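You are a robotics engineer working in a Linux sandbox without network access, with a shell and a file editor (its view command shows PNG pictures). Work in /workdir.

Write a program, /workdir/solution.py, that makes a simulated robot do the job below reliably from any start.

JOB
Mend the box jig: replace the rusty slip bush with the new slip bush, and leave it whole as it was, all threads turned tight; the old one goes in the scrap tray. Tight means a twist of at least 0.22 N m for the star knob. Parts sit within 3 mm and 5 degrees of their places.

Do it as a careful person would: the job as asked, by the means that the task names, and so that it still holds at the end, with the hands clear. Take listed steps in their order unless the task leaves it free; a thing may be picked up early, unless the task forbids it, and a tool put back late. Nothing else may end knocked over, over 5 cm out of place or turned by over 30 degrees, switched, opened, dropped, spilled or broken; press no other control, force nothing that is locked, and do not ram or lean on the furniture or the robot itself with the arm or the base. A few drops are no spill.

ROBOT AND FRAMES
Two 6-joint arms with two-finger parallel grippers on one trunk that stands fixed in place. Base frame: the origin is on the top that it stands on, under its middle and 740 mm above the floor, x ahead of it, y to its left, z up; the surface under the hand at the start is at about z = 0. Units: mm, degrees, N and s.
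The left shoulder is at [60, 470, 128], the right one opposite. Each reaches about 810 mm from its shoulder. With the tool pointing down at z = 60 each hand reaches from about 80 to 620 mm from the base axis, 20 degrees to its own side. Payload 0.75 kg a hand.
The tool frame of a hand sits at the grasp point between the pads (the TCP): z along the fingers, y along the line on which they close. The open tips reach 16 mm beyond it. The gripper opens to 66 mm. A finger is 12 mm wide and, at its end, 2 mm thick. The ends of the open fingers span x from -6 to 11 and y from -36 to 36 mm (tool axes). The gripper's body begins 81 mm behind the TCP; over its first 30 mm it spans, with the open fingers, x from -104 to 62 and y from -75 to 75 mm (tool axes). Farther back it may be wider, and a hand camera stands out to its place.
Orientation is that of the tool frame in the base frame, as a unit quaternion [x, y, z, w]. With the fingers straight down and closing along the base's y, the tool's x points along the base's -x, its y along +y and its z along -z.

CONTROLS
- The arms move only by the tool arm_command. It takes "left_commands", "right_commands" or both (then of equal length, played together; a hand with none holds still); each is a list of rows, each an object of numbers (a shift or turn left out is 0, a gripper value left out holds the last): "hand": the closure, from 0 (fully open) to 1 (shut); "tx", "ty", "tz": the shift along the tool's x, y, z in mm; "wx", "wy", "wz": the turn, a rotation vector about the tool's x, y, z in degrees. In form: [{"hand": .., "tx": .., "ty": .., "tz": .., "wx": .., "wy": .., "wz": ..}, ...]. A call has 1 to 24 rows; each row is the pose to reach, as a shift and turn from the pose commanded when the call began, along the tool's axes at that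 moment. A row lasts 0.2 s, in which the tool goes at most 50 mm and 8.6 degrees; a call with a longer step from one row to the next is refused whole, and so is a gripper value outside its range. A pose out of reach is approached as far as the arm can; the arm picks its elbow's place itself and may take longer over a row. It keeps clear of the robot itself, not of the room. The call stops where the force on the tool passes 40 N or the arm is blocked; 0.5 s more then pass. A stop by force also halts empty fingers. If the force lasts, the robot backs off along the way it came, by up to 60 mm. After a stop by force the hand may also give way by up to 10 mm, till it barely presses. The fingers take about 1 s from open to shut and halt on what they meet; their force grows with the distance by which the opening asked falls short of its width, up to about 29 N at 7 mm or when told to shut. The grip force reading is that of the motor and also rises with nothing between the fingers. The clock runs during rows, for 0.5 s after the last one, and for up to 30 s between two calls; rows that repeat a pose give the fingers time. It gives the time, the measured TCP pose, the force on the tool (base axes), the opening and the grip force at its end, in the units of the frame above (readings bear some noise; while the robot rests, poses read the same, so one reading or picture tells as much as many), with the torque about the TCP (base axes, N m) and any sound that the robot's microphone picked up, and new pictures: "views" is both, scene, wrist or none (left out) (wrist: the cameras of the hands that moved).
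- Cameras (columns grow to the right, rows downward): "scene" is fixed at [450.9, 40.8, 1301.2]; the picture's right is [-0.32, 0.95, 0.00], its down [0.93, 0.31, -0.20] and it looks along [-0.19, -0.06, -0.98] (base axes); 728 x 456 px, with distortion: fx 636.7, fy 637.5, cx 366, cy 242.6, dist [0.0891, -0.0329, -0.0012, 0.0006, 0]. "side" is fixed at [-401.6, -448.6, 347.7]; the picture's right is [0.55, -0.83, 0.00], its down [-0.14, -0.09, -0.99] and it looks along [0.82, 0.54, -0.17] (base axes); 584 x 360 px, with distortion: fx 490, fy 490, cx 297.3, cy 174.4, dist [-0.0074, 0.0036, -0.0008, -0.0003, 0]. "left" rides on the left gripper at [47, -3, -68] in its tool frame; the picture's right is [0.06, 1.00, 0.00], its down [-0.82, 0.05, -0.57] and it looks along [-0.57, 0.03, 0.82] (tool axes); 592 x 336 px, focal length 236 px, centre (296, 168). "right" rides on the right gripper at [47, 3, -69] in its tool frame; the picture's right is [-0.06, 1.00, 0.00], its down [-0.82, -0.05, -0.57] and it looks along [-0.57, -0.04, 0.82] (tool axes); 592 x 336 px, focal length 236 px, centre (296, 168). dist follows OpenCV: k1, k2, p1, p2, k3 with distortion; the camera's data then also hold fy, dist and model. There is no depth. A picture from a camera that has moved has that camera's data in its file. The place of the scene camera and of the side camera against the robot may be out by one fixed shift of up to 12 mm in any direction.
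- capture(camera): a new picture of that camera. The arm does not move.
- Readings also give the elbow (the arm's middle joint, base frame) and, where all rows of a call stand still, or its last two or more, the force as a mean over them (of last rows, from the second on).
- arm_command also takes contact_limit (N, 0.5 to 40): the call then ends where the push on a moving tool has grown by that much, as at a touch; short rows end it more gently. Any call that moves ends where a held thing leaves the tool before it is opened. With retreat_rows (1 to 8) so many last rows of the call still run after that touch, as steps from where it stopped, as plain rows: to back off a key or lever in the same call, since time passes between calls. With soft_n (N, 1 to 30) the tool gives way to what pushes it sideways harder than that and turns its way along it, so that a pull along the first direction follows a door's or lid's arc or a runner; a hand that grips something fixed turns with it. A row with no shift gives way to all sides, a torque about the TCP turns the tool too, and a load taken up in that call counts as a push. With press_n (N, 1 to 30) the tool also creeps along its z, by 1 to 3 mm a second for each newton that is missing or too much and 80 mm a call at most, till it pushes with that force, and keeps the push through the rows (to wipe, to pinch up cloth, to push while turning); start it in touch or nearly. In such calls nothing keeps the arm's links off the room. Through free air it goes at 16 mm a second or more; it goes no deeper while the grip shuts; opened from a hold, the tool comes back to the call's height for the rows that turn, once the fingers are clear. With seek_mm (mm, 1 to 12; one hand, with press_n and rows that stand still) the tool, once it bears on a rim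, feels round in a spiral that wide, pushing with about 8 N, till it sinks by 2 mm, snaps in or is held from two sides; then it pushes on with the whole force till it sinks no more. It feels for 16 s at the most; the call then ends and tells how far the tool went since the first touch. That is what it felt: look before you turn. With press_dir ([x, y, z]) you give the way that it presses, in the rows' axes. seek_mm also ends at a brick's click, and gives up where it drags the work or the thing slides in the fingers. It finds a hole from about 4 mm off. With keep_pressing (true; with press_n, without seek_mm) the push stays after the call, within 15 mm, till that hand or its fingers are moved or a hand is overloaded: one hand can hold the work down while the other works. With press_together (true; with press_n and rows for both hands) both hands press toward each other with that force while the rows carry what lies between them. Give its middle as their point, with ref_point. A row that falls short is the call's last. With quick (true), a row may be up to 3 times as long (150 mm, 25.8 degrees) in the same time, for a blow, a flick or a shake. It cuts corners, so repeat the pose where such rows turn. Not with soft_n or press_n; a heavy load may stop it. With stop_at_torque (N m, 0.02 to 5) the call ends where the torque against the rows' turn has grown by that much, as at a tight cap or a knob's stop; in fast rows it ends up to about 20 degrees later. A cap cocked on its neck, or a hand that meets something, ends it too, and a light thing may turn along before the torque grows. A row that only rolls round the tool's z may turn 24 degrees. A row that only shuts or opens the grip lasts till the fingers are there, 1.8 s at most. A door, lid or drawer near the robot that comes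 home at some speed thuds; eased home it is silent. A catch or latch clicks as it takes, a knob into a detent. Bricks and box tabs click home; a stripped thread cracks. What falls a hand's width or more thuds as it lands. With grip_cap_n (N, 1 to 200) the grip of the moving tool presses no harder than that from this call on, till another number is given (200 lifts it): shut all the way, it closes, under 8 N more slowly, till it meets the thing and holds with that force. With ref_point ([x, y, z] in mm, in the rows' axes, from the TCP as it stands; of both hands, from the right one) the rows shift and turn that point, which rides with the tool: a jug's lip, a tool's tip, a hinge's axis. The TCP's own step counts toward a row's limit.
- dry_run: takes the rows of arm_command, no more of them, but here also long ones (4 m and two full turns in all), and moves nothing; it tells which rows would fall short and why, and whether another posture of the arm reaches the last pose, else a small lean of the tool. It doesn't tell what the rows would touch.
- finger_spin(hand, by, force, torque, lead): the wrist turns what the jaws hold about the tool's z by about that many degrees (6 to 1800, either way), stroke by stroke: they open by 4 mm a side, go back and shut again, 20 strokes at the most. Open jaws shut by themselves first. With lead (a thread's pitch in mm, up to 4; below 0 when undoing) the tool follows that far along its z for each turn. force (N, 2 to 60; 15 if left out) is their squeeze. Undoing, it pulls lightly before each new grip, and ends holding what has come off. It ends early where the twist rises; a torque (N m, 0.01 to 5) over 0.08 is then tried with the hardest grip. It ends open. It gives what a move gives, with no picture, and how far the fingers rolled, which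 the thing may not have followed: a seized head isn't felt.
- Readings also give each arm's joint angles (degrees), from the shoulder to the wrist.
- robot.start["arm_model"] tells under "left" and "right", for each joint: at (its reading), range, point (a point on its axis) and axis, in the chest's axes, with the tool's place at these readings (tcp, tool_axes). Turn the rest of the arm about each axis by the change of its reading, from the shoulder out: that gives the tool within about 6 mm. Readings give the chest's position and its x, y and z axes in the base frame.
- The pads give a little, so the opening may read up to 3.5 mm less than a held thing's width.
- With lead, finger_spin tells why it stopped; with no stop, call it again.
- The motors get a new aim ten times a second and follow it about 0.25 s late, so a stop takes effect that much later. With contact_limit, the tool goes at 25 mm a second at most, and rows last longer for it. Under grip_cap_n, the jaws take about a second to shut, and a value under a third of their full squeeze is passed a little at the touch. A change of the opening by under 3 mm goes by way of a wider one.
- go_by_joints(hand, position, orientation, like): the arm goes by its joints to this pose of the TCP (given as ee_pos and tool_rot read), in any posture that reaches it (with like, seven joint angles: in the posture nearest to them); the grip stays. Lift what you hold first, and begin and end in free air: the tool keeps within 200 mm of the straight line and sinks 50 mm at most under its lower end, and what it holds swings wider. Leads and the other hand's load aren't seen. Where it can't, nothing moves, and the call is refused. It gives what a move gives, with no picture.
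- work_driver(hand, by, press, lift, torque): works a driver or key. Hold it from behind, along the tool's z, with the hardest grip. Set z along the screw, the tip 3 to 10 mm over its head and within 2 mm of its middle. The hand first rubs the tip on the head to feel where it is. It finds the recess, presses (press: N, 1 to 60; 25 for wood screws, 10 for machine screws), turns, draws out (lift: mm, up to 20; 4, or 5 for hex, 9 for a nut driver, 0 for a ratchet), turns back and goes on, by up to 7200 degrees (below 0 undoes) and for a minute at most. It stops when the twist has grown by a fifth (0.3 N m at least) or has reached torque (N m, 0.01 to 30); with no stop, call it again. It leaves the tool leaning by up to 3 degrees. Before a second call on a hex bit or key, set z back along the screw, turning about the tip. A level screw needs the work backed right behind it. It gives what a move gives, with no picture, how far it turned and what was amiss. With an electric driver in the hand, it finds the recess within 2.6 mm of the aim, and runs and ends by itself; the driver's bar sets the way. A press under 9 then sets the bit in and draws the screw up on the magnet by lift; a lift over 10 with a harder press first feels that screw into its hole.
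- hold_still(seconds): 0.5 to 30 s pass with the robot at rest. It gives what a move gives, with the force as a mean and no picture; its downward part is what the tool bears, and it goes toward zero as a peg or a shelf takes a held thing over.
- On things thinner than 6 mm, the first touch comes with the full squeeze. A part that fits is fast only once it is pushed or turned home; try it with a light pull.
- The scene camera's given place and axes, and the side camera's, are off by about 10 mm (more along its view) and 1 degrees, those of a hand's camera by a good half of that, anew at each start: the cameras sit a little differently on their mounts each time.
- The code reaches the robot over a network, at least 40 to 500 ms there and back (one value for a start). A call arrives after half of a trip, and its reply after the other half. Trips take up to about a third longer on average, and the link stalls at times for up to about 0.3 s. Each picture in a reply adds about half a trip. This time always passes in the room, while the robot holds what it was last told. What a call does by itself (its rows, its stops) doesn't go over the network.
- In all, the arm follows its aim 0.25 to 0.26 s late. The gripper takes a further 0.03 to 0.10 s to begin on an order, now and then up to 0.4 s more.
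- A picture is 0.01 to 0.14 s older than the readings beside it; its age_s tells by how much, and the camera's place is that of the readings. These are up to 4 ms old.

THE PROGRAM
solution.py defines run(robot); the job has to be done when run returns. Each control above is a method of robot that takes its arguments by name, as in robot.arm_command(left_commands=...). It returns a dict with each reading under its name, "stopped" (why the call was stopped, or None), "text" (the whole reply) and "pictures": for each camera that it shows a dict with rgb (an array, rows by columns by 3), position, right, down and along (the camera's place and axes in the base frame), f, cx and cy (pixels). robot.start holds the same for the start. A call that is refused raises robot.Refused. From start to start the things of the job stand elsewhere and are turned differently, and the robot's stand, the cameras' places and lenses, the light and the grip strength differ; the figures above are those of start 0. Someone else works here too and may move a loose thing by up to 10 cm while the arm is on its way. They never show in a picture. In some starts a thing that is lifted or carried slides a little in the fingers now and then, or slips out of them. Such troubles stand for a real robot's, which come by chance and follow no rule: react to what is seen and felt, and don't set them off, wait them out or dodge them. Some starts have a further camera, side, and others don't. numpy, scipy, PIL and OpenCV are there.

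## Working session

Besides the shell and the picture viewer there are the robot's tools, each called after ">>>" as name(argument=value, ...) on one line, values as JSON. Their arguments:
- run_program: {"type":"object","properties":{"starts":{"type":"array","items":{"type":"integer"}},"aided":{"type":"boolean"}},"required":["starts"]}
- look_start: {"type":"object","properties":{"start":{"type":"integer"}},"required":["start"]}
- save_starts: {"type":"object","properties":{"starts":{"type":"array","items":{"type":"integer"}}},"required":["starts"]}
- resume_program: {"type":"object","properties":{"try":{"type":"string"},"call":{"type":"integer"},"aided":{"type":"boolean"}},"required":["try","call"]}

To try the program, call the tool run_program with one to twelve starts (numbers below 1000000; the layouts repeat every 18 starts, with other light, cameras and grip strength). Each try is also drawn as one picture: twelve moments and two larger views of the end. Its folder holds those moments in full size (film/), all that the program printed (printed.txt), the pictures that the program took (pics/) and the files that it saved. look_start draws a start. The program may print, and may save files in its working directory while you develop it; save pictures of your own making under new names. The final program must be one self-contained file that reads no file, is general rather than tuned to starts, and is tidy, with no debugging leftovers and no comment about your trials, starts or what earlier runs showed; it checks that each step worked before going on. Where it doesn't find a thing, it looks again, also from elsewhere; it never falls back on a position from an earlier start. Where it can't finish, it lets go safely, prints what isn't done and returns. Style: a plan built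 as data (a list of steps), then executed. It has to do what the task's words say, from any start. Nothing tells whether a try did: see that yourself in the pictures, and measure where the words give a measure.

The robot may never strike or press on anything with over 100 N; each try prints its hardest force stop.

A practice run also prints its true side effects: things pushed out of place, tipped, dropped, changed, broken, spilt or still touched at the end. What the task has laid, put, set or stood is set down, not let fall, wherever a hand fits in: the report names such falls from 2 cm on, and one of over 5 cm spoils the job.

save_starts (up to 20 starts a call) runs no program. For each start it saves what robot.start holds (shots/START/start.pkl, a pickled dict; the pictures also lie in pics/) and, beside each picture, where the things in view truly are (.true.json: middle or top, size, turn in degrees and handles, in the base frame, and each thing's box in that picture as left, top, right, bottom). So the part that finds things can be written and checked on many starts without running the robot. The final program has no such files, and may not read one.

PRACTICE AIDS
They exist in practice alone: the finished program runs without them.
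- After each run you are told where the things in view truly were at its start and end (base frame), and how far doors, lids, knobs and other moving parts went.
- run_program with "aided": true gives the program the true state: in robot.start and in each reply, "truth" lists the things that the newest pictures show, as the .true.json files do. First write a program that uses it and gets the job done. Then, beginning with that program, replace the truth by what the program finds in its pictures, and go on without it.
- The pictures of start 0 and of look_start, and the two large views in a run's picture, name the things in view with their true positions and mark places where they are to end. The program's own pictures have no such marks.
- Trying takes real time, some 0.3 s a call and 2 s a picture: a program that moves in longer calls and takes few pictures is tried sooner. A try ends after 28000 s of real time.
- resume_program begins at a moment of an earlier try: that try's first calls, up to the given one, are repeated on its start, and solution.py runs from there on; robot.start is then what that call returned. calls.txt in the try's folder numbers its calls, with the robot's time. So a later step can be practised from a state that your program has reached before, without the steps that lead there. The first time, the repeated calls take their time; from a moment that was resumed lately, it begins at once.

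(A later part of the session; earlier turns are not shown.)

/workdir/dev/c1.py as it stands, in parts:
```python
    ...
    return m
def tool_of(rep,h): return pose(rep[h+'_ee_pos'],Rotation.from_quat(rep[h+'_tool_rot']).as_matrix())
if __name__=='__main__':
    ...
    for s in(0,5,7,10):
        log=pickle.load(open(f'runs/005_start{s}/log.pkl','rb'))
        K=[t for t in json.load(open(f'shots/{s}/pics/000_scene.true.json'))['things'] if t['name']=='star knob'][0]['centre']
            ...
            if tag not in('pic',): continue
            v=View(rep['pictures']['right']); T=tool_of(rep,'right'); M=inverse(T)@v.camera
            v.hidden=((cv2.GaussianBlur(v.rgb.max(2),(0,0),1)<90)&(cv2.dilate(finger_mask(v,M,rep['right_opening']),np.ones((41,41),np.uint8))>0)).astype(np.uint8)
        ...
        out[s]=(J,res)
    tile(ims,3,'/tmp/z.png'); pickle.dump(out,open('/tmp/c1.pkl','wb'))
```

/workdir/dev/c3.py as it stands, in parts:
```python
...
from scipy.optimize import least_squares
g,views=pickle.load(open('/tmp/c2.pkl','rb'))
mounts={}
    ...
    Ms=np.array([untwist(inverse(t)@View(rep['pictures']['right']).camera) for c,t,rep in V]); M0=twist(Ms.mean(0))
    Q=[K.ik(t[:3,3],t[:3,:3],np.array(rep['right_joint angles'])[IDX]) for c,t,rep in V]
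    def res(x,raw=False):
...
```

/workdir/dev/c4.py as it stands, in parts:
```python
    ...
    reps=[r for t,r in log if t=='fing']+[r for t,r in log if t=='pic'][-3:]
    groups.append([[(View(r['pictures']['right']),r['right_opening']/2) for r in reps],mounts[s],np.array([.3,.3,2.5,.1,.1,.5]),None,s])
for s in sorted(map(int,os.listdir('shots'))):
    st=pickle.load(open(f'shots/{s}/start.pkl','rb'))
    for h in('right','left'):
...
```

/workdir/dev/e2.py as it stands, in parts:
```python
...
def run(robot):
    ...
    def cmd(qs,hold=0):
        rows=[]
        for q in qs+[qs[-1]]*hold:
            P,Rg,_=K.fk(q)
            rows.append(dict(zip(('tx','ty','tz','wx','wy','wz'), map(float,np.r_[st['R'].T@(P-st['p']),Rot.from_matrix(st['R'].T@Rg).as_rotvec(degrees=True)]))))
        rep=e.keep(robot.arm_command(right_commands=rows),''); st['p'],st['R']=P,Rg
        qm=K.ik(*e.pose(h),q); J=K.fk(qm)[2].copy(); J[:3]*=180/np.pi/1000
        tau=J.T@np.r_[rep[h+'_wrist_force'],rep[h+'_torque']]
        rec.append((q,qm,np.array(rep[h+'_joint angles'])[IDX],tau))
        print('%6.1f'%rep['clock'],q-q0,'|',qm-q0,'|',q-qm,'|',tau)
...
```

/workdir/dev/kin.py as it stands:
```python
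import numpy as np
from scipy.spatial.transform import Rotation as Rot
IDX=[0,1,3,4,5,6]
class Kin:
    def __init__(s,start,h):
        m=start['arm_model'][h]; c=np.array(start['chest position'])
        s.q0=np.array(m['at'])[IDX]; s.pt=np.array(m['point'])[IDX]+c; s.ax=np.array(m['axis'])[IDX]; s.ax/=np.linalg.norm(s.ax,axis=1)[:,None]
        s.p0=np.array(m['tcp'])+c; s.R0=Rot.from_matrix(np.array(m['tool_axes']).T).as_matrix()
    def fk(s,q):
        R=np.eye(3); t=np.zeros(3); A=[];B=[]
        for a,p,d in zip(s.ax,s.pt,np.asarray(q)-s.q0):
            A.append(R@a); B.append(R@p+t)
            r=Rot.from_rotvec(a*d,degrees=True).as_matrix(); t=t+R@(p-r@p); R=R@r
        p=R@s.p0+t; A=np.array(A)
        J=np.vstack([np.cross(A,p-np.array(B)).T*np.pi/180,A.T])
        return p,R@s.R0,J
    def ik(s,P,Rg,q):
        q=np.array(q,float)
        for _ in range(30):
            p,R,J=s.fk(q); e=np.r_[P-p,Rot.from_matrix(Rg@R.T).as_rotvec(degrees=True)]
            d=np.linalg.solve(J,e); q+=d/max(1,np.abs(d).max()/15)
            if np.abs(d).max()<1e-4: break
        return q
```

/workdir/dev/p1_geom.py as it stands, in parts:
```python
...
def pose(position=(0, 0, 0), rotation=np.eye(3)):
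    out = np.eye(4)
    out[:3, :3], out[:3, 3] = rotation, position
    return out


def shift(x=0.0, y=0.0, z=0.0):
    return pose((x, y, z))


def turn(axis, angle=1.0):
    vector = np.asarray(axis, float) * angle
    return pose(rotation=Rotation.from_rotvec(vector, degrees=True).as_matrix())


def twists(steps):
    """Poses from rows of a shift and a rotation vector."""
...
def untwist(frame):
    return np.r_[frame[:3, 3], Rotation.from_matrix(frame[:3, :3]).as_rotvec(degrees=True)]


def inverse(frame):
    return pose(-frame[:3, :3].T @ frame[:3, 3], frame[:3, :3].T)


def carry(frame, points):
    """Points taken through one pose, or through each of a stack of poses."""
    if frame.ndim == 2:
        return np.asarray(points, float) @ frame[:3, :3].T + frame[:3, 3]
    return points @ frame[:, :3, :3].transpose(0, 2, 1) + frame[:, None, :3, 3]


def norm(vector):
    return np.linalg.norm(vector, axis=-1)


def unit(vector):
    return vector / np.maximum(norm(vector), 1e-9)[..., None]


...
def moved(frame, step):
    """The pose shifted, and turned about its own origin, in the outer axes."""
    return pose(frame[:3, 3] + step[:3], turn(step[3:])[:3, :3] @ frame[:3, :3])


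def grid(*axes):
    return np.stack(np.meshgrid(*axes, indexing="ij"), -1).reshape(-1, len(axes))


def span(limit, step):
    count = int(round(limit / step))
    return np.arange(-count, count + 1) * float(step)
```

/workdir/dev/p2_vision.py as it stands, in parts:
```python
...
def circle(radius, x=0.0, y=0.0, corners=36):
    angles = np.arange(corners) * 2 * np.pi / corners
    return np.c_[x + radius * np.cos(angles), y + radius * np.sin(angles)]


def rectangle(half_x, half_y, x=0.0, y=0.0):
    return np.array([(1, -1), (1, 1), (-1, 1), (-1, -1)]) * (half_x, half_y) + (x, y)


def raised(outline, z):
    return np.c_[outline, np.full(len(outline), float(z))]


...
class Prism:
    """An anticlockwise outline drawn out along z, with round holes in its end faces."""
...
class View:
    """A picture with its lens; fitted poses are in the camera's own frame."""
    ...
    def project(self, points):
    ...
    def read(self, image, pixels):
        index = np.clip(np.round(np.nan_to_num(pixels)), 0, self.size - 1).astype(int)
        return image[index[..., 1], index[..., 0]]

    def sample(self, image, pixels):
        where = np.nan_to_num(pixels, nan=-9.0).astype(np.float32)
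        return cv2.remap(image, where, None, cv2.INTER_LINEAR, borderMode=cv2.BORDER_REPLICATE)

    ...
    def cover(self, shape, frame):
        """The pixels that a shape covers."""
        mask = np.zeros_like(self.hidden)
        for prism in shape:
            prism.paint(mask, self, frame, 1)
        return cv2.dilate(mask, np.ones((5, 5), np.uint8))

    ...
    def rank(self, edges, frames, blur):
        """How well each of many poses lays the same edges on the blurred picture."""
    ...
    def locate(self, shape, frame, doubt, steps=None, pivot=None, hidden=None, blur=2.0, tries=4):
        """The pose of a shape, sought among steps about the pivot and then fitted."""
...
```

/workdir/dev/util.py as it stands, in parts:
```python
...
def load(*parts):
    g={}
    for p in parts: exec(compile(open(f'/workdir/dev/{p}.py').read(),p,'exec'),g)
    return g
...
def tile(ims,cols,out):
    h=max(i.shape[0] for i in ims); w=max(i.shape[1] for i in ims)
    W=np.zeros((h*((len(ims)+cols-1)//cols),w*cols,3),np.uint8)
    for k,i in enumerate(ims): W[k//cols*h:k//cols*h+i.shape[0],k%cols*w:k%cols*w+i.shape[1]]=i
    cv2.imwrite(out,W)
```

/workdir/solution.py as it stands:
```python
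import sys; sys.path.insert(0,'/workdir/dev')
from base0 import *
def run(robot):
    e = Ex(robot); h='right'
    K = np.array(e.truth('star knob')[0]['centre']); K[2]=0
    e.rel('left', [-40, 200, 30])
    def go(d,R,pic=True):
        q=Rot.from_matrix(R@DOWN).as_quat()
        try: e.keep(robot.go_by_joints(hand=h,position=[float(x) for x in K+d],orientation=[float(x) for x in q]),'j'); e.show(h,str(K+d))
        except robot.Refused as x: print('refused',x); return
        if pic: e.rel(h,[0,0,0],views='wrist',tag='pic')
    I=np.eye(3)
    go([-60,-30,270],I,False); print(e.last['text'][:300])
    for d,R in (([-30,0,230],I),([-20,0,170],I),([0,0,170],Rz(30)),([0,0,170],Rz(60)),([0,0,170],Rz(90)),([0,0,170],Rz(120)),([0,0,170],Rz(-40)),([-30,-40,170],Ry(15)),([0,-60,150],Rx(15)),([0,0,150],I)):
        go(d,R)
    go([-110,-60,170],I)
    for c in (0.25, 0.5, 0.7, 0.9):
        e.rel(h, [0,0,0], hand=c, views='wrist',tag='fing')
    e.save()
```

```bash
cd /workdir; cat > dev/c5.py <<'EOF'
from c1 import *
g,views=pickle.load(open('/tmp/c2.pkl','rb'))
ims=[]; prof=[]
for i in (9,4,20,31,42,6):
    s,T,rep,J=views[i]; v=View(rep['pictures']['right'])
    xy=grid(span(24,.15),span(24,.15)); n=int(len(xy)**.5)
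    im=v.sample(v.rgb,v.project(carry(T,raised(xy,114))).reshape(n,n,2))
    im=(255*(im[...,::-1]/255)**.6).astype(np.uint8).copy()
    for r in(4.5,14,19): cv2.circle(im,(n//2,n//2),int(r/.15),(0,255,0),1)
    ims.append(im)
    th=np.radians(np.arange(-90,90,3.)); rr=np.arange(9,23,.1)
    P=np.stack([rr*np.cos(th)[:,None],rr*np.sin(th)[:,None],114+0*rr*th[:,None]],-1)
    b=v.sample(v.smooth,v.project(carry(T,P))); b=b[...,2]-b[...,0]
    if i!=4 and i!=6: prof.append(rr[3:-3][(b[:,:-6]-b[:,6:]).argmax(1)])
print(np.c_[np.degrees(th),np.median(prof,0)].T)
tile(ims,6,'/tmp/z.png')
from kin import Kin, IDX
GO=(([-60,-30,270],0,0,0),([-30,0,230],0,0,0),([-20,0,170],0,0,0),([0,0,170],0,0,30),([0,0,170],0,0,60),([0,0,170],0,0,90),([0,0,170],0,0,120),([0,0,170],0,0,-40),([-30,-40,170],0,15,0),([0,-60,150],15,0,0),([0,0,150],0,0,0),([-110,-60,170],0,0,0))
for s in (7,10):
    st=pickle.load(open(f'shots/{s}/start.pkl','rb')); K=Kin(st,'right'); J=[v for v in views if v[0]==s][0][3]; ql=K.q0
    for (d,*w),rep in zip(GO,[r for t,r in pickle.load(open(f'runs/005_start{s}/log.pkl','rb')) if t=='j']):
        t=tool_of(rep,'right'); q=K.ik(t[:3,3],t[:3,:3],np.array(rep['right_joint angles'])[IDX]); qc=K.ik(J[:3,3]+d,turn(w)[:3,:3]@np.diag([-1,1,-1.]),q)
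        if abs(q-ql)[1]>1: print(s,q.round(0),(q-ql).round(1),qc-q)
        ql=q
EOF
python3 dev/c5.py
```

```text
[[-90.   -87.   -84.   -81.   -78.   -75.   -72.   -69.   -66.   -63.   -60.   -57.   -54.   -51.   -48.   -45.   -42.   -39.   -36.   -33.   -30.   -27.   -24.
  -21.   -18.   -15.   -12.    -9.    -6.    -3.     0.     3.     6.     9.    12.    15.    18.    21.    24.    27.    30.    33.    36.    39.    42.    45.
   48.    51.    54.    57.    60.    63.    66.    69.    72.    75.    78.    81.    84.    87.  ]
 [ 19.7   19.35  19.25  18.8   18.15  17.35  16.7   15.9   15.2   14.6   14.3   13.95  13.9   14.    14.35  14.65  15.1   15.85  16.7   17.25  18.    18.8   19.05
   19.35  19.5   19.6   19.15  18.85  18.1   17.45  16.75  16.    15.25  14.7   14.3   14.05  14.05  14.1   14.4   14.8   15.3   15.8   16.6   17.25  18.    18.85
   19.15  19.5   19.7   19.55  19.2   18.95  18.4   17.8   17.1   16.55  15.7   15.05  14.75  14.45]]
7 [74.  5. 76.  0. 99. 74.] [25.4  6.8 -0.5  0.  -6.  25.5] [ 0.24  0.14 -0.9  -0.04  0.04  0.23]
7 [72. 12. 74.  0. 94. 72.] [-2.5  7.  -1.6  0.1 -5.  -2.5] [-0.12 -0.03 -0.8  -0.11 -0.29 -0.13]
7 [71. 13. 84.  0. 83. 71.] [ -1.3   1.1   9.1  -0.2 -10.9  -1.3] [-0.12 -0.2   0.19  0.04 -0.46 -0.12]
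7 [68. 15. 82. -0. 84. 38.] [ -2.5   1.4  -1.2  -0.    0.1 -32.3] [-0.12 -0.22 -0.66  0.05  0.06 -0.33]
7 [63. 12. 90. 13. 87. 62.] [ -4.9  -3.1   7.9  13.    3.4 -45.3] [-0.09 -2.29  0.13  0.23  0.3  -0.52]
7 [ 61.  -1. 110.   8.  61.  57.] [ -2.2 -12.7  19.6  -4.7 -26.2  -4.5] [-0.23 -2.1   0.3  -0.04 -0.57 -0.25]
7 [68. 15. 86.  0. 80. 68.] [  6.9  16.  -23.8  -8.4  18.8  10.3] [ 0.11  0.07 -1.07 -0.04  0.49  0.12]
7 [ 81.   0. 103.  -0.  78.  81.] [ 13.4 -15.   17.4  -0.1  -1.   13.4] [ 0.1  -1.91  0.08  0.05 -0.01  0.09]
10 [ 64.  25.  48.   0. 108.  64.] [11.8  4.4 -7.   0.   2.4 11.7] [ 0.27  0.24 -1.65 -0.    0.9   0.38]
10 [ 63.  35.  39.  -0. 107.  63.] [-1.2  9.6 -8.3 -0.1 -0.6 -1.1] [-0.15  0.16 -1.45  0.07  0.16 -0.13]
10 [55. 32. 60. 12. 99. 56.] [ -4.5  -4.   11.2  12.3   2.7 -43. ] [-0.1  -2.84  0.26  0.23  0.12 -0.14]
10 [52. 17. 86. 10. 67. 50.] [ -2.9 -14.7  26.4  -2.4 -31.4  -6.7] [-0.26 -2.65  0.41  0.11 -0.55 -0.51]
10 [60. 35. 54.  0. 91. 59.] [  7.1  17.6 -32.   -9.6  23.9   9.7] [ 0.16 -0.03 -1.32 -0.26  0.67  0.39]
10 [68. 14. 85.  0. 82. 68.] [  8.8 -20.7  31.   -0.   -8.8   8.9] [ 0.24 -2.25 -0.   -0.24  0.06  0.39]
```

View /tmp/z.png

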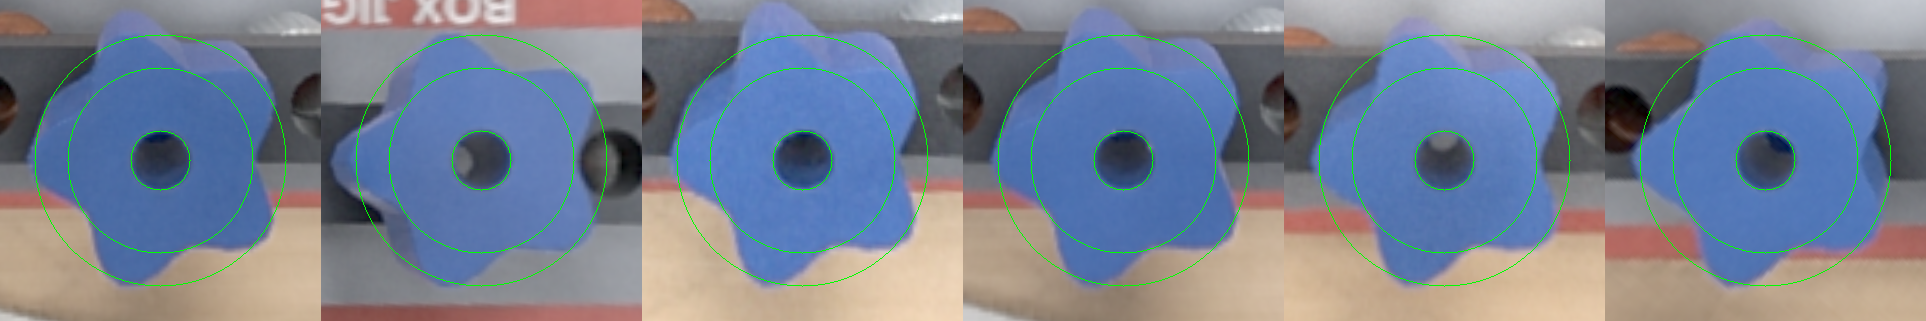

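```bash
cd /workdir; cat > dev/p3_arm.py <<'EOF'


# ---------------------------------------------------------------- arms

JOINTS = [0, 1, 3, 4, 5, 6]     # the third of the seven readings is no joint
FULL_OPENING = 66.0
ROW_NAMES = ("tx", "ty", "tz", "wx", "wy", "wz")


class Trouble(Exception):
    """A step did not come off."""


def pointing_down(position, yaw=0.0):
    """Fingers down; at yaw 0 they close along y, and the camera is on the robot's side."""
    return pose(position, turn(Z, yaw)[:3, :3] @ np.diag([-1.0, 1.0, -1.0]))


def finger_edges(opening):
    """The outline of both fingers near their tips, as the hand's camera sees it."""
    points, tangents = [], []
    for side in (-1, 1):
        corners = np.array([(13.34, 12.27, -8.7), (8.66, 0.32, 16.3), (-1.13, -0.14, 15.2), (-10.39, 2.46, -9.8)])
        corners = (corners + Y * opening / 2) * (1, side, 1)
        for a, b, shares in zip(corners, corners[1:], (np.linspace(0, 0.9, 30), np.linspace(0.15, 0.85, 10),
                                                        np.linspace(0.08, 1.2, 30))):
            points.append(a + (b - a) * shares[:, None])
            tangents.append(np.tile(unit(b - a) * side, (len(shares), 1)))
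    points = np.concatenate(points)
    return Edges(points, np.concatenate(tangents), np.tile(-unit(np.ones(3)), (len(points), 1)))


FINGER_HULL = np.array([(8.7, 0, 16.3), (8.7, 0.5, 16.3), (-1.1, 0, 15.2), (13.3, 12.3, -8.7), (-10.4, 2.4, -9.8),
                        (17, 22, -28), (-20, 5, -36), (20, 60, -42), (-20, 60, -42)])


class Arm:
    """One arm: its kinematics, the play in its joints, and where its tool truly is."""

    def __init__(self, link, side):
        self.link, self.side = link, side
        model, chest = link.last["arm_model"][side], np.array(link.last["chest position"])
        self.zero, self.ranges = np.array(model["at"])[JOINTS], np.array(model["range"])[JOINTS]
        self.points, self.axes = np.array(model["point"])[JOINTS] + chest, unit(np.array(model["axis"])[JOINTS])
        self.home = pose(model["tcp"] + chest, Rotation.from_matrix(np.transpose(model["tool_axes"])).as_matrix())
        self.shoulder = self.points[1]
        self.aim = None                     # the pose last commanded, while that is known
        self.closure = 0.0
        self.play_trim = np.zeros((2, 6))
        self.error = np.zeros(9)            # of the six joint readings and of the arm's place
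        self.error_spread = np.diag(np.array([1.5, 1, 1, 2.5, 2.5, 2.5, 15, 15, 4]) ** 2)
        self.mount = None                   # the camera in the tool's frame

    # Readings

    @property
    def reading(self):
        last = self.link.last
        return pose(last[self.side + "_ee_pos"], Rotation.from_quat(last[self.side + "_tool_rot"]).as_matrix())

    @property
    def joints(self):
        return self.solve(self.reading, np.array(self.link.last[self.side + "_joint angles"])[JOINTS])

    @property
    def opening(self):
        return self.link.last[self.side + "_opening"]

    @property
    def tool(self):
        return shift(*self.error[6:]) @ self.forward(self.joints + self.error[:6])[0]

    # Kinematics

    def forward(self, joints):
        """The tool's pose, and how it changes with each joint."""
        rotations = Rotation.from_rotvec(self.axes * (joints - self.zero)[:, None], degrees=True).as_matrix()
        frame, axes, points = np.eye(4), [], []
        for axis, point, rotation in zip(self.axes, self.points, rotations):
            axes.append(frame[:3, :3] @ axis)
            points.append(carry(frame, point))
            frame = frame @ pose(point - rotation @ point, rotation)
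        frame = frame @ self.home
        return frame, np.r_[np.radians(np.cross(axes, frame[:3, 3] - points)).T, np.transpose(axes)]

    def solve(self, goal, joints):
        joints = np.array(joints, float)
        for _ in range(40):
            frame, slopes = self.forward(joints)
            change = np.linalg.solve(slopes.T @ slopes + 1e-5 * np.eye(6), slopes.T @ gap(goal, frame))
            joints += change / max(1, np.abs(change).max() / 15)
            if np.abs(change).max() < 1e-3:
                break
        return joints

    def joints_for(self, goal, seed):
        return self.solve(shift(*-self.error[6:]) @ goal, seed + self.error[:6]) - self.error[:6]

    def posture_for(self, goal):
        """The joints, elbow up and forearm unrolled, that reach a true pose with room to spare."""
        away = goal[:3, 3] - 200 * goal[:3, 2] - self.shoulder
        if norm(away) > 595 or norm(away[:2]) < 150:
            return None
        waist = np.degrees(np.arctan2(away[1], away[0])) * self.axes[0, 2]
        straight = self.forward(np.array([waist, 10, 85, 0, 85, 0]))[0]
        roll = untwist(inverse(straight) @ goal)[5] * np.sign(self.axes[5] @ self.home[:3, 2])
        joints = self.joints_for(goal, np.array([waist, 10, 85, 0, 85, roll]))
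        reached = shift(*self.error[6:]) @ self.forward(joints + self.error[:6])[0]
        inside = (joints > self.ranges[:, 0] + 5) & (joints < self.ranges[:, 1] - 5)
        return joints if inside.all() and joints[4] > 12 and norm(gap(goal, reached)) < 0.5 else None

    def learn_pose(self, true_tool):
        """Update the errors of the readings from a tool pose that a picture has shown."""
        self.error_spread += np.diag(np.array([0.1] * 6 + [0.7] * 3) ** 2)
        slopes = np.c_[self.forward(self.joints + self.error[:6])[1], np.eye(6)[:, :3]]
        noise = np.diag(np.array([0.15] * 3 + [0.12] * 3) ** 2)
        gain = self.error_spread @ slopes.T @ np.linalg.inv(slopes @ self.error_spread @ slopes.T + noise)
        for _ in range(2):
            self.error += gain @ gap(true_tool, self.tool)
        self.error_spread -= gain @ slopes @ self.error_spread

    # Motion

    def lead(self, joints, way):
        """How far a command must lie beyond the joints to move them that way; 0 is at rest."""
        reach = norm(self.forward(joints)[0][:2, 3] - self.shoulder[:2])
        back, forth = self.play_trim + [(-0.15, -0.0055 * reach, -1.05, -0.15, -0.45, -0.3),
                                        (0.15, 0.1, 0.2, 0.15, 0.45, 0.3)]
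        return (back + forth) / 2 + way * (forth - back) / 2

    def take_aim(self):
        """Learn the commanded pose, by commanding the one at which the arm rests."""
        joints = self.joints
        aim = self.forward(joints + self.lead(joints, 0))[0]
        self.link.call("go_by_joints", hand=self.side, position=aim[:3, 3].tolist(),
                       orientation=Rotation.from_matrix(aim[:3, :3]).as_quat().tolist(),
                       like=list(self.link.last[self.side + "_joint angles"]))
        self.aim = aim

    def send(self, aims, **options):
        """Command a run of poses; tells whether it went through without a stop."""
        poses, last = [], self.aim
        for aim in aims:
            step = gap(aim, last)
            count = int(max(norm(step[:3]) / 48, norm(step[3:]) / 8.4)) + 1
            poses += [moved(last, step * k / count) for k in range(1, count + 1)]
            last = aim
        for first in range(0, len(poses), 24):
            part = poses[first:first + 24]
            rows = [dict(zip(ROW_NAMES, untwist(inverse(self.aim) @ p).tolist()), hand=self.closure) for p in part]
            reply = self.link.call("arm_command", **{self.side + "_commands": rows}, **options)
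            self.aim = part[-1]
            if reply["stopped"]:
                self.aim = None
                return False
        return True

    def move(self, *goals, pace=35.0, free=True, **options):
        """Take the tool in straight lines through true poses, leading each joint by its play."""
        if self.aim is None:
            self.take_aim()
        path, last = [self.joints], self.tool
        for goal in goals:
            step = gap(goal, last)
            count = int(max(norm(step[:3]) / pace, norm(step[3:]) / 7.5)) + 1
            for k in range(1, count + 1):
                path.append(self.joints_for(moved(last, step * k / count), path[-1]))
            last = goal
        ways = np.clip(np.diff(path, axis=0) / (0.02, 0.02, 0.03, 0.06, 0.06, 0.15), -1, 1)
        for k in range(1, len(ways)):
            ways[k] = np.where(np.abs(ways[k]) < 1, ways[k - 1], ways[k])
        aims = [self.forward(joints + self.lead(joints, way))[0] for joints, way in zip(path[1:], ways)]
        if not self.send(aims + aims[-1:], **options):
            return False
        if free:
            short = np.clip(path[-1] - self.joints, -0.6, 0.6)
            self.play_trim += 0.4 * short * np.array([ways[-1] <= -1, ways[-1] >= 1])
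            self.play_trim = np.clip(self.play_trim, -1.5, 1.5)
        return True

    def settle(self, goal, within=0.6, pace=35.0, tries=7):
        """Move, and correct until the tool rests close to the goal."""
        for _ in range(tries):
            miss = gap(goal, self.tool)
            if norm(miss[:2]) < within and abs(miss[2]) < 2 * within and norm(miss[3:]) < within:
                return
            if not self.move(goal, pace=pace):
                raise Trouble(f"the {self.side} hand met something on its way")

    def set_fingers(self, opening, **options):
        if self.aim is None:
            self.take_aim()
        self.closure = float(np.clip(1 - opening / FULL_OPENING, 0, 1))
        self.send([self.aim] * 2, **options)

    # Sight

    def look(self):
        """A new picture from this hand, with its camera's true pose and the fingers masked."""
        view = View(self.link.call("capture", camera=self.side)["pictures"][self.side])
        if self.mount is not None:
            view.camera = self.tool @ self.mount
            for side in (-1, 1):
                hull = (FINGER_HULL + Y * self.opening / 2) * (1, side, 1)
                pixels = view.project(carry(inverse(self.mount), hull))
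                pixels = np.clip(pixels[np.isfinite(pixels).all(1)], -9000, 9000)
                cv2.fillConvexPoly(view.hidden, cv2.convexHull(np.round(pixels).astype(np.int32)), 1)
            view.hidden = cv2.dilate(view.hidden, np.ones((7, 7), np.uint8))
        return view

    def find_mount(self):
        """Work out how the camera sits on the hand from where it sees the fingertips."""
        view, edges = self.look(), finger_edges(self.opening)
        tool = inverse(view.camera) @ self.reading
        frames = tool @ twists(grid(span(16, 1.6), span(12, 1.5), span(18, 2), [0], [0], [0]))
        fit = view.fit(lambda _: edges, frames[view.rank(edges, frames, 2.5).argmax()],
                       (6, 6, 6, 0.5, 0.5, 0.5), (6, 4, 2.5, 1.5))
        if fit.support > 0.85:
            self.mount = inverse(fit.pose)
        return self.mount is not None


class Link:
    """The robot, with its latest readings."""

    def __init__(self, robot):
        self.robot, self.last = robot, dict(robot.start)

    def call(self, name, **arguments):
        try:
            reply = getattr(self.robot, name)(**arguments)
        except self.robot.Refused as refusal:
            raise Trouble(f"{name} was refused: {refusal}") from refusal
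        self.last.update(reply)
        return reply
EOF
cat > dev/e4.py <<'EOF'
import sys; sys.path.insert(0,'/workdir/dev')
from util import *
globals().update(load('p1_geom','p2_vision','p3_arm'))
def run(robot):
    sys.stdout=open('dbg.txt','w',buffering=1)
    L=Link(robot); R=Arm(L,'right'); Lf=Arm(L,'left')
    K=np.array([t for t in robot.start['truth'] if t['name']=='star knob'][0]['centre'])
    print(L.call('dry_run',right_commands=[{'tz':900}]))
    L.last['stopped']=None
    Lf.move(pointing_down((260,380,300),-20))
    print(gap(pointing_down((260,380,300),-20),Lf.tool))
    r=L.call('capture',camera='right'); print({k:v for k,v in r.items() if k!='pictures' and k!='truth'})
    print(R.find_mount(), Lf.find_mount())
    rs=np.random.RandomState(0); E=[]
    for yaw in (0,90):
        g0=pointing_down(K+[0,0,60],yaw); print(R.posture_for(g0))
        R.move(g0); print('far',gap(g0,R.tool))
        for k in range(6):
            g=moved(g0,np.r_[rs.randn(3)*3,rs.randn(3)*.5]); es=[]
            for i in range(5):
                R.move(g); es.append(gap(g,R.tool))
            es=np.array(es); E.append(es); print(norm(es[:,:2]),es[:,2],norm(es[:,3:]))
        print(R.play_trim)
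        for dz in (-15,15,-15,15):
            g=shift(z=dz)@R.tool; R.move(g,pace=4); print('vert',dz,gap(g,R.tool))
    print(np.sqrt((np.array(E)**2).mean(0)))
EOF
cp dev/e4.py solution.py
```

```text
(no output)
```

>>> run_program(starts=[10], aided=true)

```text
start 10: the program ran to its end; ended at 85 s after 77 calls; force stops 0; side effects: none; picture: runs/006_start10/film.png
truly, at the start (base frame, mm): slip bush middle [322.0, 52.0, 62.0], turned -90.0 degrees; slip bush middle [322.0, 12.0, 62.0], turned -90.0 degrees; new slip bush middle [156.0, -207.0, 18.0], turned 101.0 degrees; slip bush middle [322.0, -92.0, 62.0], turned -90.0 degrees; keeper bar middle [322.0, -20.0, 85.0], turned -90.0 degrees; star knob middle [322.0, -20.0, 102.0], turned -90.0 degrees; rusty slip bush middle [322.0, -52.0, 62.0], turned -90.0 degrees; scrap tray top [292.0, 250.0, 4.0], turned -90.0 degrees; scrap tray middle [292.0, 250.0, 18.0], turned -90.0 degrees; leaflet middle [570.0, -104.0, 133.0], turned -97.0 degrees
truly, at the end (base frame, mm): slip bush middle [322.0, 52.0, 62.0], turned -90.0 degrees; slip bush middle [322.0, 12.0, 62.0], turned -90.0 degrees; new slip bush middle [156.0, -207.0, 18.0], turned 101.0 degrees; slip bush middle [322.0, -92.0, 62.0], turned -90.0 degrees; keeper bar middle [322.0, -20.0, 85.0], turned -90.0 degrees; star knob middle [322.0, -20.0, 102.0], turned -90.0 degrees; rusty slip bush middle [322.0, -52.0, 62.0], turned -90.0 degrees; scrap tray top [292.0, 250.0, 4.0], turned -90.0 degrees; leaflet middle [570.0, -104.0, 133.0], turned -97.0 degrees; scrap tray middle [292.0, 250.0, 18.0], turned -90.0 degrees; dust cap middle [242.0, 635.0, 9.0], turned 0.0 degrees; dust cap middle [304.0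, 635.0, 9.0], turned 0.0 degrees; dust cap middle [366.0, 635.0, 9.0], turned 0.0 degrees; dust cap middle [428.0, 635.0, 9.0], turned 0.0 degrees
```

```bash
cd /workdir; d=$(ls -d runs/* | tail -1); cut -c1-700 $d/dbg.txt
```

```text
{'stopped': None, 'text': 'right hand would fall short: row 1 (row 1: joint 2 at its end (1 is at the shoulder); short by 342.0 mm and 0.0 degrees; no clear posture reaches the last pose from here)', 'right hand would fall short': 'row 1 (row 1: joint 2 at its end (1 is at the shoulder); short by 342.0 mm and 0.0 degrees; no clear posture reaches the last pose from here)', 'truth': [{'name': 'slip bush', 'centre': [322.0, 52.0, 62.0], 'size': [24.0, 24.0, 36.0], 'yaw': -90.0, 'tilt': 0, 'foot_top_z': [44.0, 80.0]}, {'name': 'slip bush', 'centre': [322.0, 12.0, 62.0], 'size': [24.0, 24.0, 36.0], 'yaw': -90.0, 'tilt': 0, 'foot_top_z': [44.0, 80.0]}, {'name': 'new slip bush', 'centre': [156.0, 
[ 0.9  -0.    1.8  -0.31 -0.41  0.04]
{'stopped': None, 'text': 'taken', 'taken': ''}
True True
[59.77 35.21 50.41  0.04 94.4  59.73]
far [-0.6  -0.1   2.6  -0.23  0.    0.34]
[1.15 0.51 0.45 1.09 0.14] [ 0.74 -0.66 -0.86  1.34 -0.06] [0.27 0.11 0.18 0.25 0.47]
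[1.29 0.93 1.05 1.1  0.35] [-1.01  0.39 -1.61 -2.51  1.69] [0.25 0.3  0.22 0.82 0.19]
[0.32 1.02 0.49 0.96 0.73] [ 0.83  2.23 -0.77  4.63  1.13] [0.41 0.38 0.08 0.29 0.29]
[0.47 0.15 0.51 0.65 0.82] [ 0.14  0.04 -0.36  0.74  0.74] [0.04 0.04 0.16 0.1  0.1 ]
[0.53 0.31 0.37 0.55 0.82] [ 1.34  1.24  0.24  0.14 -0.16] [0.3  0.3  0.14 0.23 0.26]
[0.48 1.28 1.56 0.85 0.75] [ 1.24  0.64 -1.16  2.04 -3.26] [0.17 0.33 0.45 0.39 0.2 ]
[[ 0.1   0.15  0.19  0.06  0.53  0.19]
 [ 0.09 -0.35 -0.53 -0.03 -0.21  0.04]]
vert -15 [-0.2  -0.6  -1.5  -0.11  0.11 -0.  ]
vert 15 [ 0.1  -0.5   0.1  -0.34  0.11 -0.  ]
vert -15 [-0.2  -0.3  -0.7  -0.   -0.11  0.  ]
vert 15 [ 0.5   0.3   0.9   0.11 -0.11  0.  ]
[ 59.78  35.22  50.39  -0.02  94.43 -30.27]
far [ 0.6  -0.2   0.4  -0.   -0.16  0.08]
[1.23 0.75 0.8  0.51 0.71] [ 0.64  0.04 -0.36  0.54 -4.86] [0.07 0.1  0.26 0.07 0.24]
[0.95 0.66 1.29 0.76 0.38] [-0.83 -0.23  0.67 -0.03 -0.83] [0.27 0.13 0.16 0.16 0.16]
[0.56 1.09 0.27 1.48 1.26] [ 0.41 -0.19  0.61 -3.89 -0.09] [0.24 0.11 0.13 0.51 0.11]
[0.7  0.87 0.76 0.53 0.56] [-0.5  0.9  1.   0.2 -1.7] [0.1  0.15 0.15 0.13 0.14]
[0.14 0.42 0.6  0.4  0.47] [-0.14  0.86 -1.24  0.96 -0.74] [0.18 0.05 0.19 0.19 0.24]
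[0.81 0.6  0.22 0.93 1.16] [ 0.18  0.68 -0.52 -0.32  0.88] [0.24 0.24 0.36 0.39 0.25]
[[ 0.09  0.07  0.16  0.05  0.26  0.19]
 [ 0.07 -0.19 -0.13 -0.06 -0.14 -0.01]]
vert -15 [ 0.6  0.7 -0.2 -0.   0.  -0. ]
vert 15 [ 0.2   0.3   1.5   0.24 -0.24 -0.  ]
vert -15 [-0.2  -0.1  -1.7  -0.08  0.08  0.  ]
vert 15 [ 0.2  0.8  1.2 -0.   0.   0. ]
[[0.54 0.59 0.77 0.14 0.15 0.12]
 [0.47 0.63 0.89 0.09 0.15 0.13]
 [0.51 0.62 0.88 0.19 0.12 0.08]
 [0.58 0.65 2.06 0.31 0.17 0.07]
 [0.5  0.55 1.91 0.19 0.12 0.08]]
```

```bash
cd /workdir; python3 - <<'EOF'
s=open('dev/p3_arm.py').read()
s=s.replace("""        ways = np.clip(np.diff(path, axis=0) / (0.02, 0.02, 0.03, 0.06, 0.06, 0.15), -1, 1)
        for k in range(1, len(ways)):
            ways[k] = np.where(np.abs(ways[k]) < 1, ways[k - 1], ways[k])
        aims = [self.forward(joints + self.lead(joints, way))[0] for joints, way in zip(path[1:], ways)]
""","""        aims, mark = [], path[0]
        for joints in path[1:]:
            going = np.abs(joints - mark) > (0.02, 0.04, 0.06, 0.08, 0.08, 0.15)
            self.way, mark = np.where(going, np.sign(joints - mark), self.way), np.where(going, joints, mark)
            aims.append(self.forward(joints + self.lead(joints, self.way))[0])
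""")
s=s.replace("self.play_trim += 0.4 * short * np.array([ways[-1] <= -1, ways[-1] >= 1])","self.play_trim += 0.3 * short * np.array([self.way < 0, self.way > 0])")
s=s.replace("        self.play_trim = np.zeros((2, 6))\n","        self.way = np.zeros(6)              # the way in which each joint last went\n        self.play_trim = np.zeros((2, 6))\n")
s=s.replace("        self.aim = aim\n","        self.aim, self.way = aim, np.zeros(6)\n")
s=s.replace("""[(-0.15, -0.0055 * reach, -1.05, -0.15, -0.45, -0.3),
                                        (0.15, 0.1, 0.2, 0.15, 0.45, 0.3)]""","""[(-0.12, -0.0055 * reach, -0.9, -0.1, -0.3, -0.2),
                                        (0.18, 0.0, 0.05, 0.1, 0.35, 0.3)]""")
open('dev/p3_arm.py','w').write(s)
EOF
cat > dev/e5.py <<'EOF'
import sys; sys.path.insert(0,'/workdir/dev')
from util import *
globals().update(load('p1_geom','p2_vision','p3_arm'))
YS=(-72,-32,32,72)
FRAME=[Prism(rectangle(60,130),0,10,RED),Prism(rectangle(30,117.6),43.2,62,GREY)]+[Prism(rectangle(30,15,0,y),10,43,RED,traced=False) for y in(-100,100)]+[Prism(circle(12,0,y),62,80,METAL,traced=False) for y in YS]
BAR=[Prism(rectangle(11,113.6),80,90,BLACK,holes=[(6.25,0,y) for y in YS])]
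KN=[Prism(circle(19.5),90,114,BLUE,traced=False)]
def run(robot):
    sys.stdout=open('dbg.txt','w',buffering=1)
    L=Link(robot); R=Arm(L,'right'); Lf=Arm(L,'left'); log=[]
    def tr(n): return [(t['centre'],t['yaw'],t['tilt']) for t in L.last['truth'] if t['name']==n and 'centre' in t]
    K=np.array(tr('star knob')[0][0]); J=shift(K[0],K[1],0)
    Lf.move(pointing_down((260,380,300),-20))
    R.move(pointing_down(K+[-30,0,130])); print(R.find_mount())
    def fix(S,wide=False,hid=None):
        v=R.look()
        if hid: v.hidden|=v.cover(*hid(v))
        f=v.locate(S,inverse(v.camera)@J,(15,15,15,3,3,3),grid(span(21,3),span(21,3),span(10,10),[0],[0],span(6,2)) if wide else None,blur=2.5)
        T=J@inverse(f.pose)@inverse(R.mount); d=gap(T,R.tool); R.learn_pose(T); print('fix',d,round(f.support,2),f.count,'left',gap(T,R.tool))
        log.append((L.last['pictures']['right'],f.pose,v.hidden,R.mount,R.opening))
    def st(tag): print(tag,L.last['clock'],untwist(inverse(J)@R.tool@turn(Y,180)),R.opening,L.last['right_finger_force'],L.last['right_wrist_force'],L.last['right_torque'],tr('star knob'),tr('keeper bar'),L.last['stopped'])
    fix(FRAME+BAR+KN,True)
    R.settle(pointing_down(K+[0,0,50]),1); fix(FRAME+BAR+KN)
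    R.set_fingers(52)
    R.settle(pointing_down(K+[0,0,30]),1); fix(FRAME+BAR+KN)
    R.settle(pointing_down(K+[0,0,10])); st('at knob'); R.look()
    for i in range(8):
        r=L.call('finger_spin',hand='right',by=-360,force=25,lead=-1.5); t=r['text']; print(i,[l for l in t.split('\n') if not l.startswith(('left','right_','chest','clock'))], [k for k in r if not k.startswith(('left','right_','chest'))] if i==0 else '')
        R.look(); st('spun')
        if R.opening<38: break
    R.aim=None; R.closure=1.0
    R.take_aim(); st('aimed')
    R.move(shift(z=25)@R.tool,pace=8); R.look(); st('lift')
    R.move(pointing_down(K+[-140,-130,50])); R.move(pointing_down(K+[-140,-130,-60])); R.look(); st('over')
    R.move(pointing_down(K+[-140,-130,-81]),pace=6,free=False); R.look(); st('down')
    R.set_fingers(55); R.move(pointing_down(K+[-140,-130,-40])); R.look(); st('up')
    R.move(pointing_down(K+[-140,-130,60]),pointing_down(K+[-20,0,50])); fix(FRAME+BAR); 
    R.move(pointing_down(K+[0,0,40],90)); fix(FRAME+BAR); R.set_fingers(44)
    g=pointing_down(K+[0,0,-5],90)@shift(-2.5); R.settle(shift(z=20)@g); fix(FRAME+BAR); R.settle(g); st('at bar'); R.set_fingers(0); R.look(); st('grip')
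    for i in range(4): R.move(shift(z=6*(i+1))@g,pace=4); R.look(); st('lift')
    L.call('capture',camera='side')
    R.move(shift(z=45)@g); R.look(); st('lift')
    R.move(shift(-140,60,45)@g); R.move(shift(-140,60,-60)@g); R.look(); st('over'); R.move(shift(-140,60,-81)@g,pace=6,free=False); st('down'); R.set_fingers(50)
    R.move(shift(-140,60,-30)@g); R.look(); R.move(shift(-140,60,60)@g); R.set_fingers(66)
    for d,yaw in(([-20,0,50],0),([-10,-32,10],0),([-10,50,10],0),([0,-60,20],90),([0,0,20],90),([0,-32,20],45),([-50,0,20],0)):
        R.move(pointing_down(K+d,yaw)); fix(FRAME)
    pickle.dump(log,open('log.pkl','wb'))
EOF
cp dev/e5.py solution.py
```

```text
(no output)
```

>>> run_program(starts=[4], aided=true)

```text
start 4: the program crashed; ended at 510 s after 59 calls; force stops 4, the hardest at 50 N; side effects: jig keeper is still touched; picture: runs/007_start4/film.png
truly, at the start (base frame, mm): slip bush middle [322.0, 52.0, 62.0], turned -90.0 degrees; slip bush middle [322.0, 12.0, 62.0], turned -90.0 degrees; new slip bush middle [212.0, -228.0, 18.0], turned 19.0 degrees; slip bush middle [322.0, -92.0, 62.0], turned -90.0 degrees; keeper bar middle [322.0, -20.0, 85.0], turned -90.0 degrees; star knob middle [322.0, -20.0, 102.0], turned -90.0 degrees; rusty slip bush middle [322.0, -52.0, 62.0], turned -90.0 degrees; scrap tray top [292.0, 250.0, 4.0], turned -90.0 degrees; scrap tray middle [292.0, 250.0, 18.0], turned -90.0 degrees; leaflet middle [535.0, 26.0, 133.0], turned -75.0 degrees
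truly, at the end (base frame, mm): slip bush middle [322.0, 52.0, 62.0], turned -90.0 degrees; slip bush middle [322.0, 12.0, 62.0], turned -90.0 degrees; new slip bush middle [212.0, -228.0, 18.0], turned 19.0 degrees; slip bush middle [322.0, -92.0, 62.0], turned -90.0 degrees; keeper bar middle [323.0, -19.0, 85.0], turned -90.0 degrees; star knob middle [454.0, -167.0, 12.0], turned -47.0 degrees; rusty slip bush middle [322.0, -52.0, 62.0], turned -90.0 degrees; scrap tray top [292.0, 250.0, 4.0], turned -90.0 degrees; leaflet middle [535.0, 26.0, 133.0], turned -75.0 degrees; scrap tray middle [292.0, 250.0, 18.0], turned -90.0 degrees; dust cap middle [242.0, 635.0, 9.0], turned 0.0 degrees; dust cap middle [428.0, 635.0, 9.0], turned 0.0 degrees
Traceback (most recent call last):
  File "solution.py", line 39, in run
    g=pointing_down(K+[0,0,-5],90)@shift(-2.5); R.settle(shift(z=20)@g); fix(FRAME+BAR); R.settle(g); st('at bar'); R.set_fingers(0); R.look(); st('grip')
                                                ~~~~~~~~^^^^^^^^^^^^^^^
  File "p3_arm", line 190, in settle
Trouble: the right hand met something on its way
```

```bash
cd /workdir; d=$(ls -d runs/* | tail -1); cut -c1-500 $d/dbg.txt; ls $d/pics/*.png | wc -l
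```

```text
True
fix [-2.46  1.22  1.09  2.6   1.56  2.03] 0.93 629 left [ 0. -0. -0. -0.  0.  0.]
fix [-0.38 -0.63  0.15 -0.19  0.01 -0.04] 0.95 519 left [-0.    0.    0.   -0.02 -0.   -0.01]
fix [ 0.02 -0.12 -0.17 -0.01  0.07  0.01] 0.95 437 left [ 0.   -0.    0.    0.    0.01  0.  ]
at knob 19.6 [ -0.27  -0.08 113.11  -0.05  -0.04   0.05] 52.0 0.0 [4.6, 8.0, 1.6] [-0.09, -0.02, 0.01] [([322.0, -20.0, 102.0], -90.0, 0)] [([322.0, -20.0, 85.0], -90.0, 0)] None
0 ['fingers rolled: -266.0', 'strokes: 5'] ['stopped', 'text', 'clock', 'fingers rolled', 'strokes', 'truth', 'pictures']
spun 109.3 [ -0.66  -1.41 107.15   0.24  -0.81  70.62] 65.9 0.0 [1.3, 0.5, 0.1] [-0.05, 0.01, 0.01] [([322.0, -20.0, 103.0], -155.0, 0)] [([323.0, -21.0, 85.0], -90.0, 0)] None
1 ['fingers rolled: -360.0', 'strokes: 4'] 
spun 173.2 [  1.32  -0.11 112.45  -0.97  -0.28 160.67] 65.8 0.0 [0.4, 1.0, 0.2] [-0.08, 0.03, 0.01] [([322.0, -20.0, 104.0], -160.0, 0)] [([323.0, -21.0, 85.0], -90.0, 0)] None
2 ['fingers rolled: -360.0', 'strokes: 3'] 
spun 208.0 [  0.3    0.29 112.66  -0.9   -0.38 158.69] 51.5 0.1 [-0.5, 0.2, -0.7] [-0.04, 0.0, 0.03] [([322.0, -20.0, 105.0], -163.0, 0)] [([323.0, -21.0, 85.0], -90.0, 0)] None
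3 ['fingers rolled: -360.0', 'strokes: 3'] 
spun 242.6 [ -0.18   0.3  112.92  -0.54  -0.67 157.04] 51.4 0.1 [0.9, 0.9, 1.0] [-0.09, 0.04, -0.04] [([322.0, -20.0, 107.0], -166.0, 0)] [([323.0, -21.0, 85.0], -90.0, 0)] None
4 ['fingers rolled: -360.0', 'strokes: 5'] 
spun 308.6 [ -0.09  -0.2  118.7   -0.66  -0.62 155.55] 65.9 0.0 [0.4, 3.4, 0.4] [-0.06, 0.02, 0.01] [([322.0, -20.0, 108.0], -170.0, 0)] [([323.0, -21.0, 85.0], -90.0, 0)] None
5 ['fingers rolled: -360.0', 'strokes: 3'] 
spun 343.4 [  1.22  -0.49 119.87  -0.77  -0.42 153.94] 51.4 0.0 [-0.2, -0.7, -0.4] [-0.02, 0.06, 0.01] [([322.0, -20.0, 109.0], -171.0, 0)] [([323.0, -21.0, 85.0], -90.0, 0)] None
6 ['fingers rolled: -242.0', 'strokes: 4'] 
spun 418.4 [   0.21   -0.29  129.08    0.62   -0.15 -122.85] 65.9 0.0 [1.2, 3.1, 2.1] [-0.12, 0.02, 0.01] [([322.0, -20.0, 109.0], 70.0, 0)] [([323.0, -21.0, 85.0], -90.0, 0)] None
7 ['fingers rolled: -204.0', 'strokes: 5'] 
spun 482.4 [  -0.01   -0.1   130.47    1.17   -0.16 -122.7 ] 53.4 0.0 [2.3, 2.9, 1.9] [-0.08, 0.05, -0.02] [([322.0, -20.0, 109.0], -87.0, 0)] [([323.0, -21.0, 85.0], -90.0, 0)] None
aimed 483.4 [  -0.01   -0.2   130.37    1.17   -0.16 -122.7 ] 53.4 0.1 [1.6, 2.7, 0.5] [-0.05, 0.01, 0.03] [([322.0, -20.0, 109.0], -87.0, 0)] [([323.0, -21.0, 85.0], -90.0, 0)] None
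lift 485.0 [   0.12    0.41  155.49    1.31   -0.03 -122.89] 33.3 33.0 [-3.9, -6.8, -2.6] [0.09, -0.1, 0.01] [([322.0, -19.0, 133.0], -87.0, 0)] [([323.0, -21.0, 85.0], -90.0, 0)] None
over 493.3 [  38.8    -6.85   89.29    8.67    0.96 -124.85] 33.3 32.9 [8.3, -9.6, 23.5] [0.14, -0.05, -0.07] [([359.0, -30.0, 75.0], -80.0, 45)] [([321.0, -19.0, 85.0], -90.0, 0)] None
down 495.1 [  31.72  -36.04   92.56   11.63    3.17 -151.61] 33.3 33.0 [-3.5, -4.6, -1.5] [0.08, -0.09, 0.04] [([352.0, -57.0, 80.0], -110.0, 29)] [([321.0, -21.0, 85.0], -90.0, 0)] None
up 498.9 [  30.76  -51.29  108.73   16.64    4.7  -134.42] 55.4 0.0 [-2.7, -4.5, 0.1] [-0.09, 0.02, 0.01] [([454.0, -167.0, 12.0], -47.0, 180)] [([321.0, -20.0, 85.0], -90.0, 0)] None
fix [-0.4  -0.07 -0.84 -0.79 -0.07  0.05] 0.89 313 left [ 0.01  0.05  0.01 -0.06  0.01  0.01]
fix [-0.63  0.1   1.39  0.3   0.1   0.18] 0.88 414 left [ 0.01  0.   -0.    0.03  0.04  0.03]
23
```

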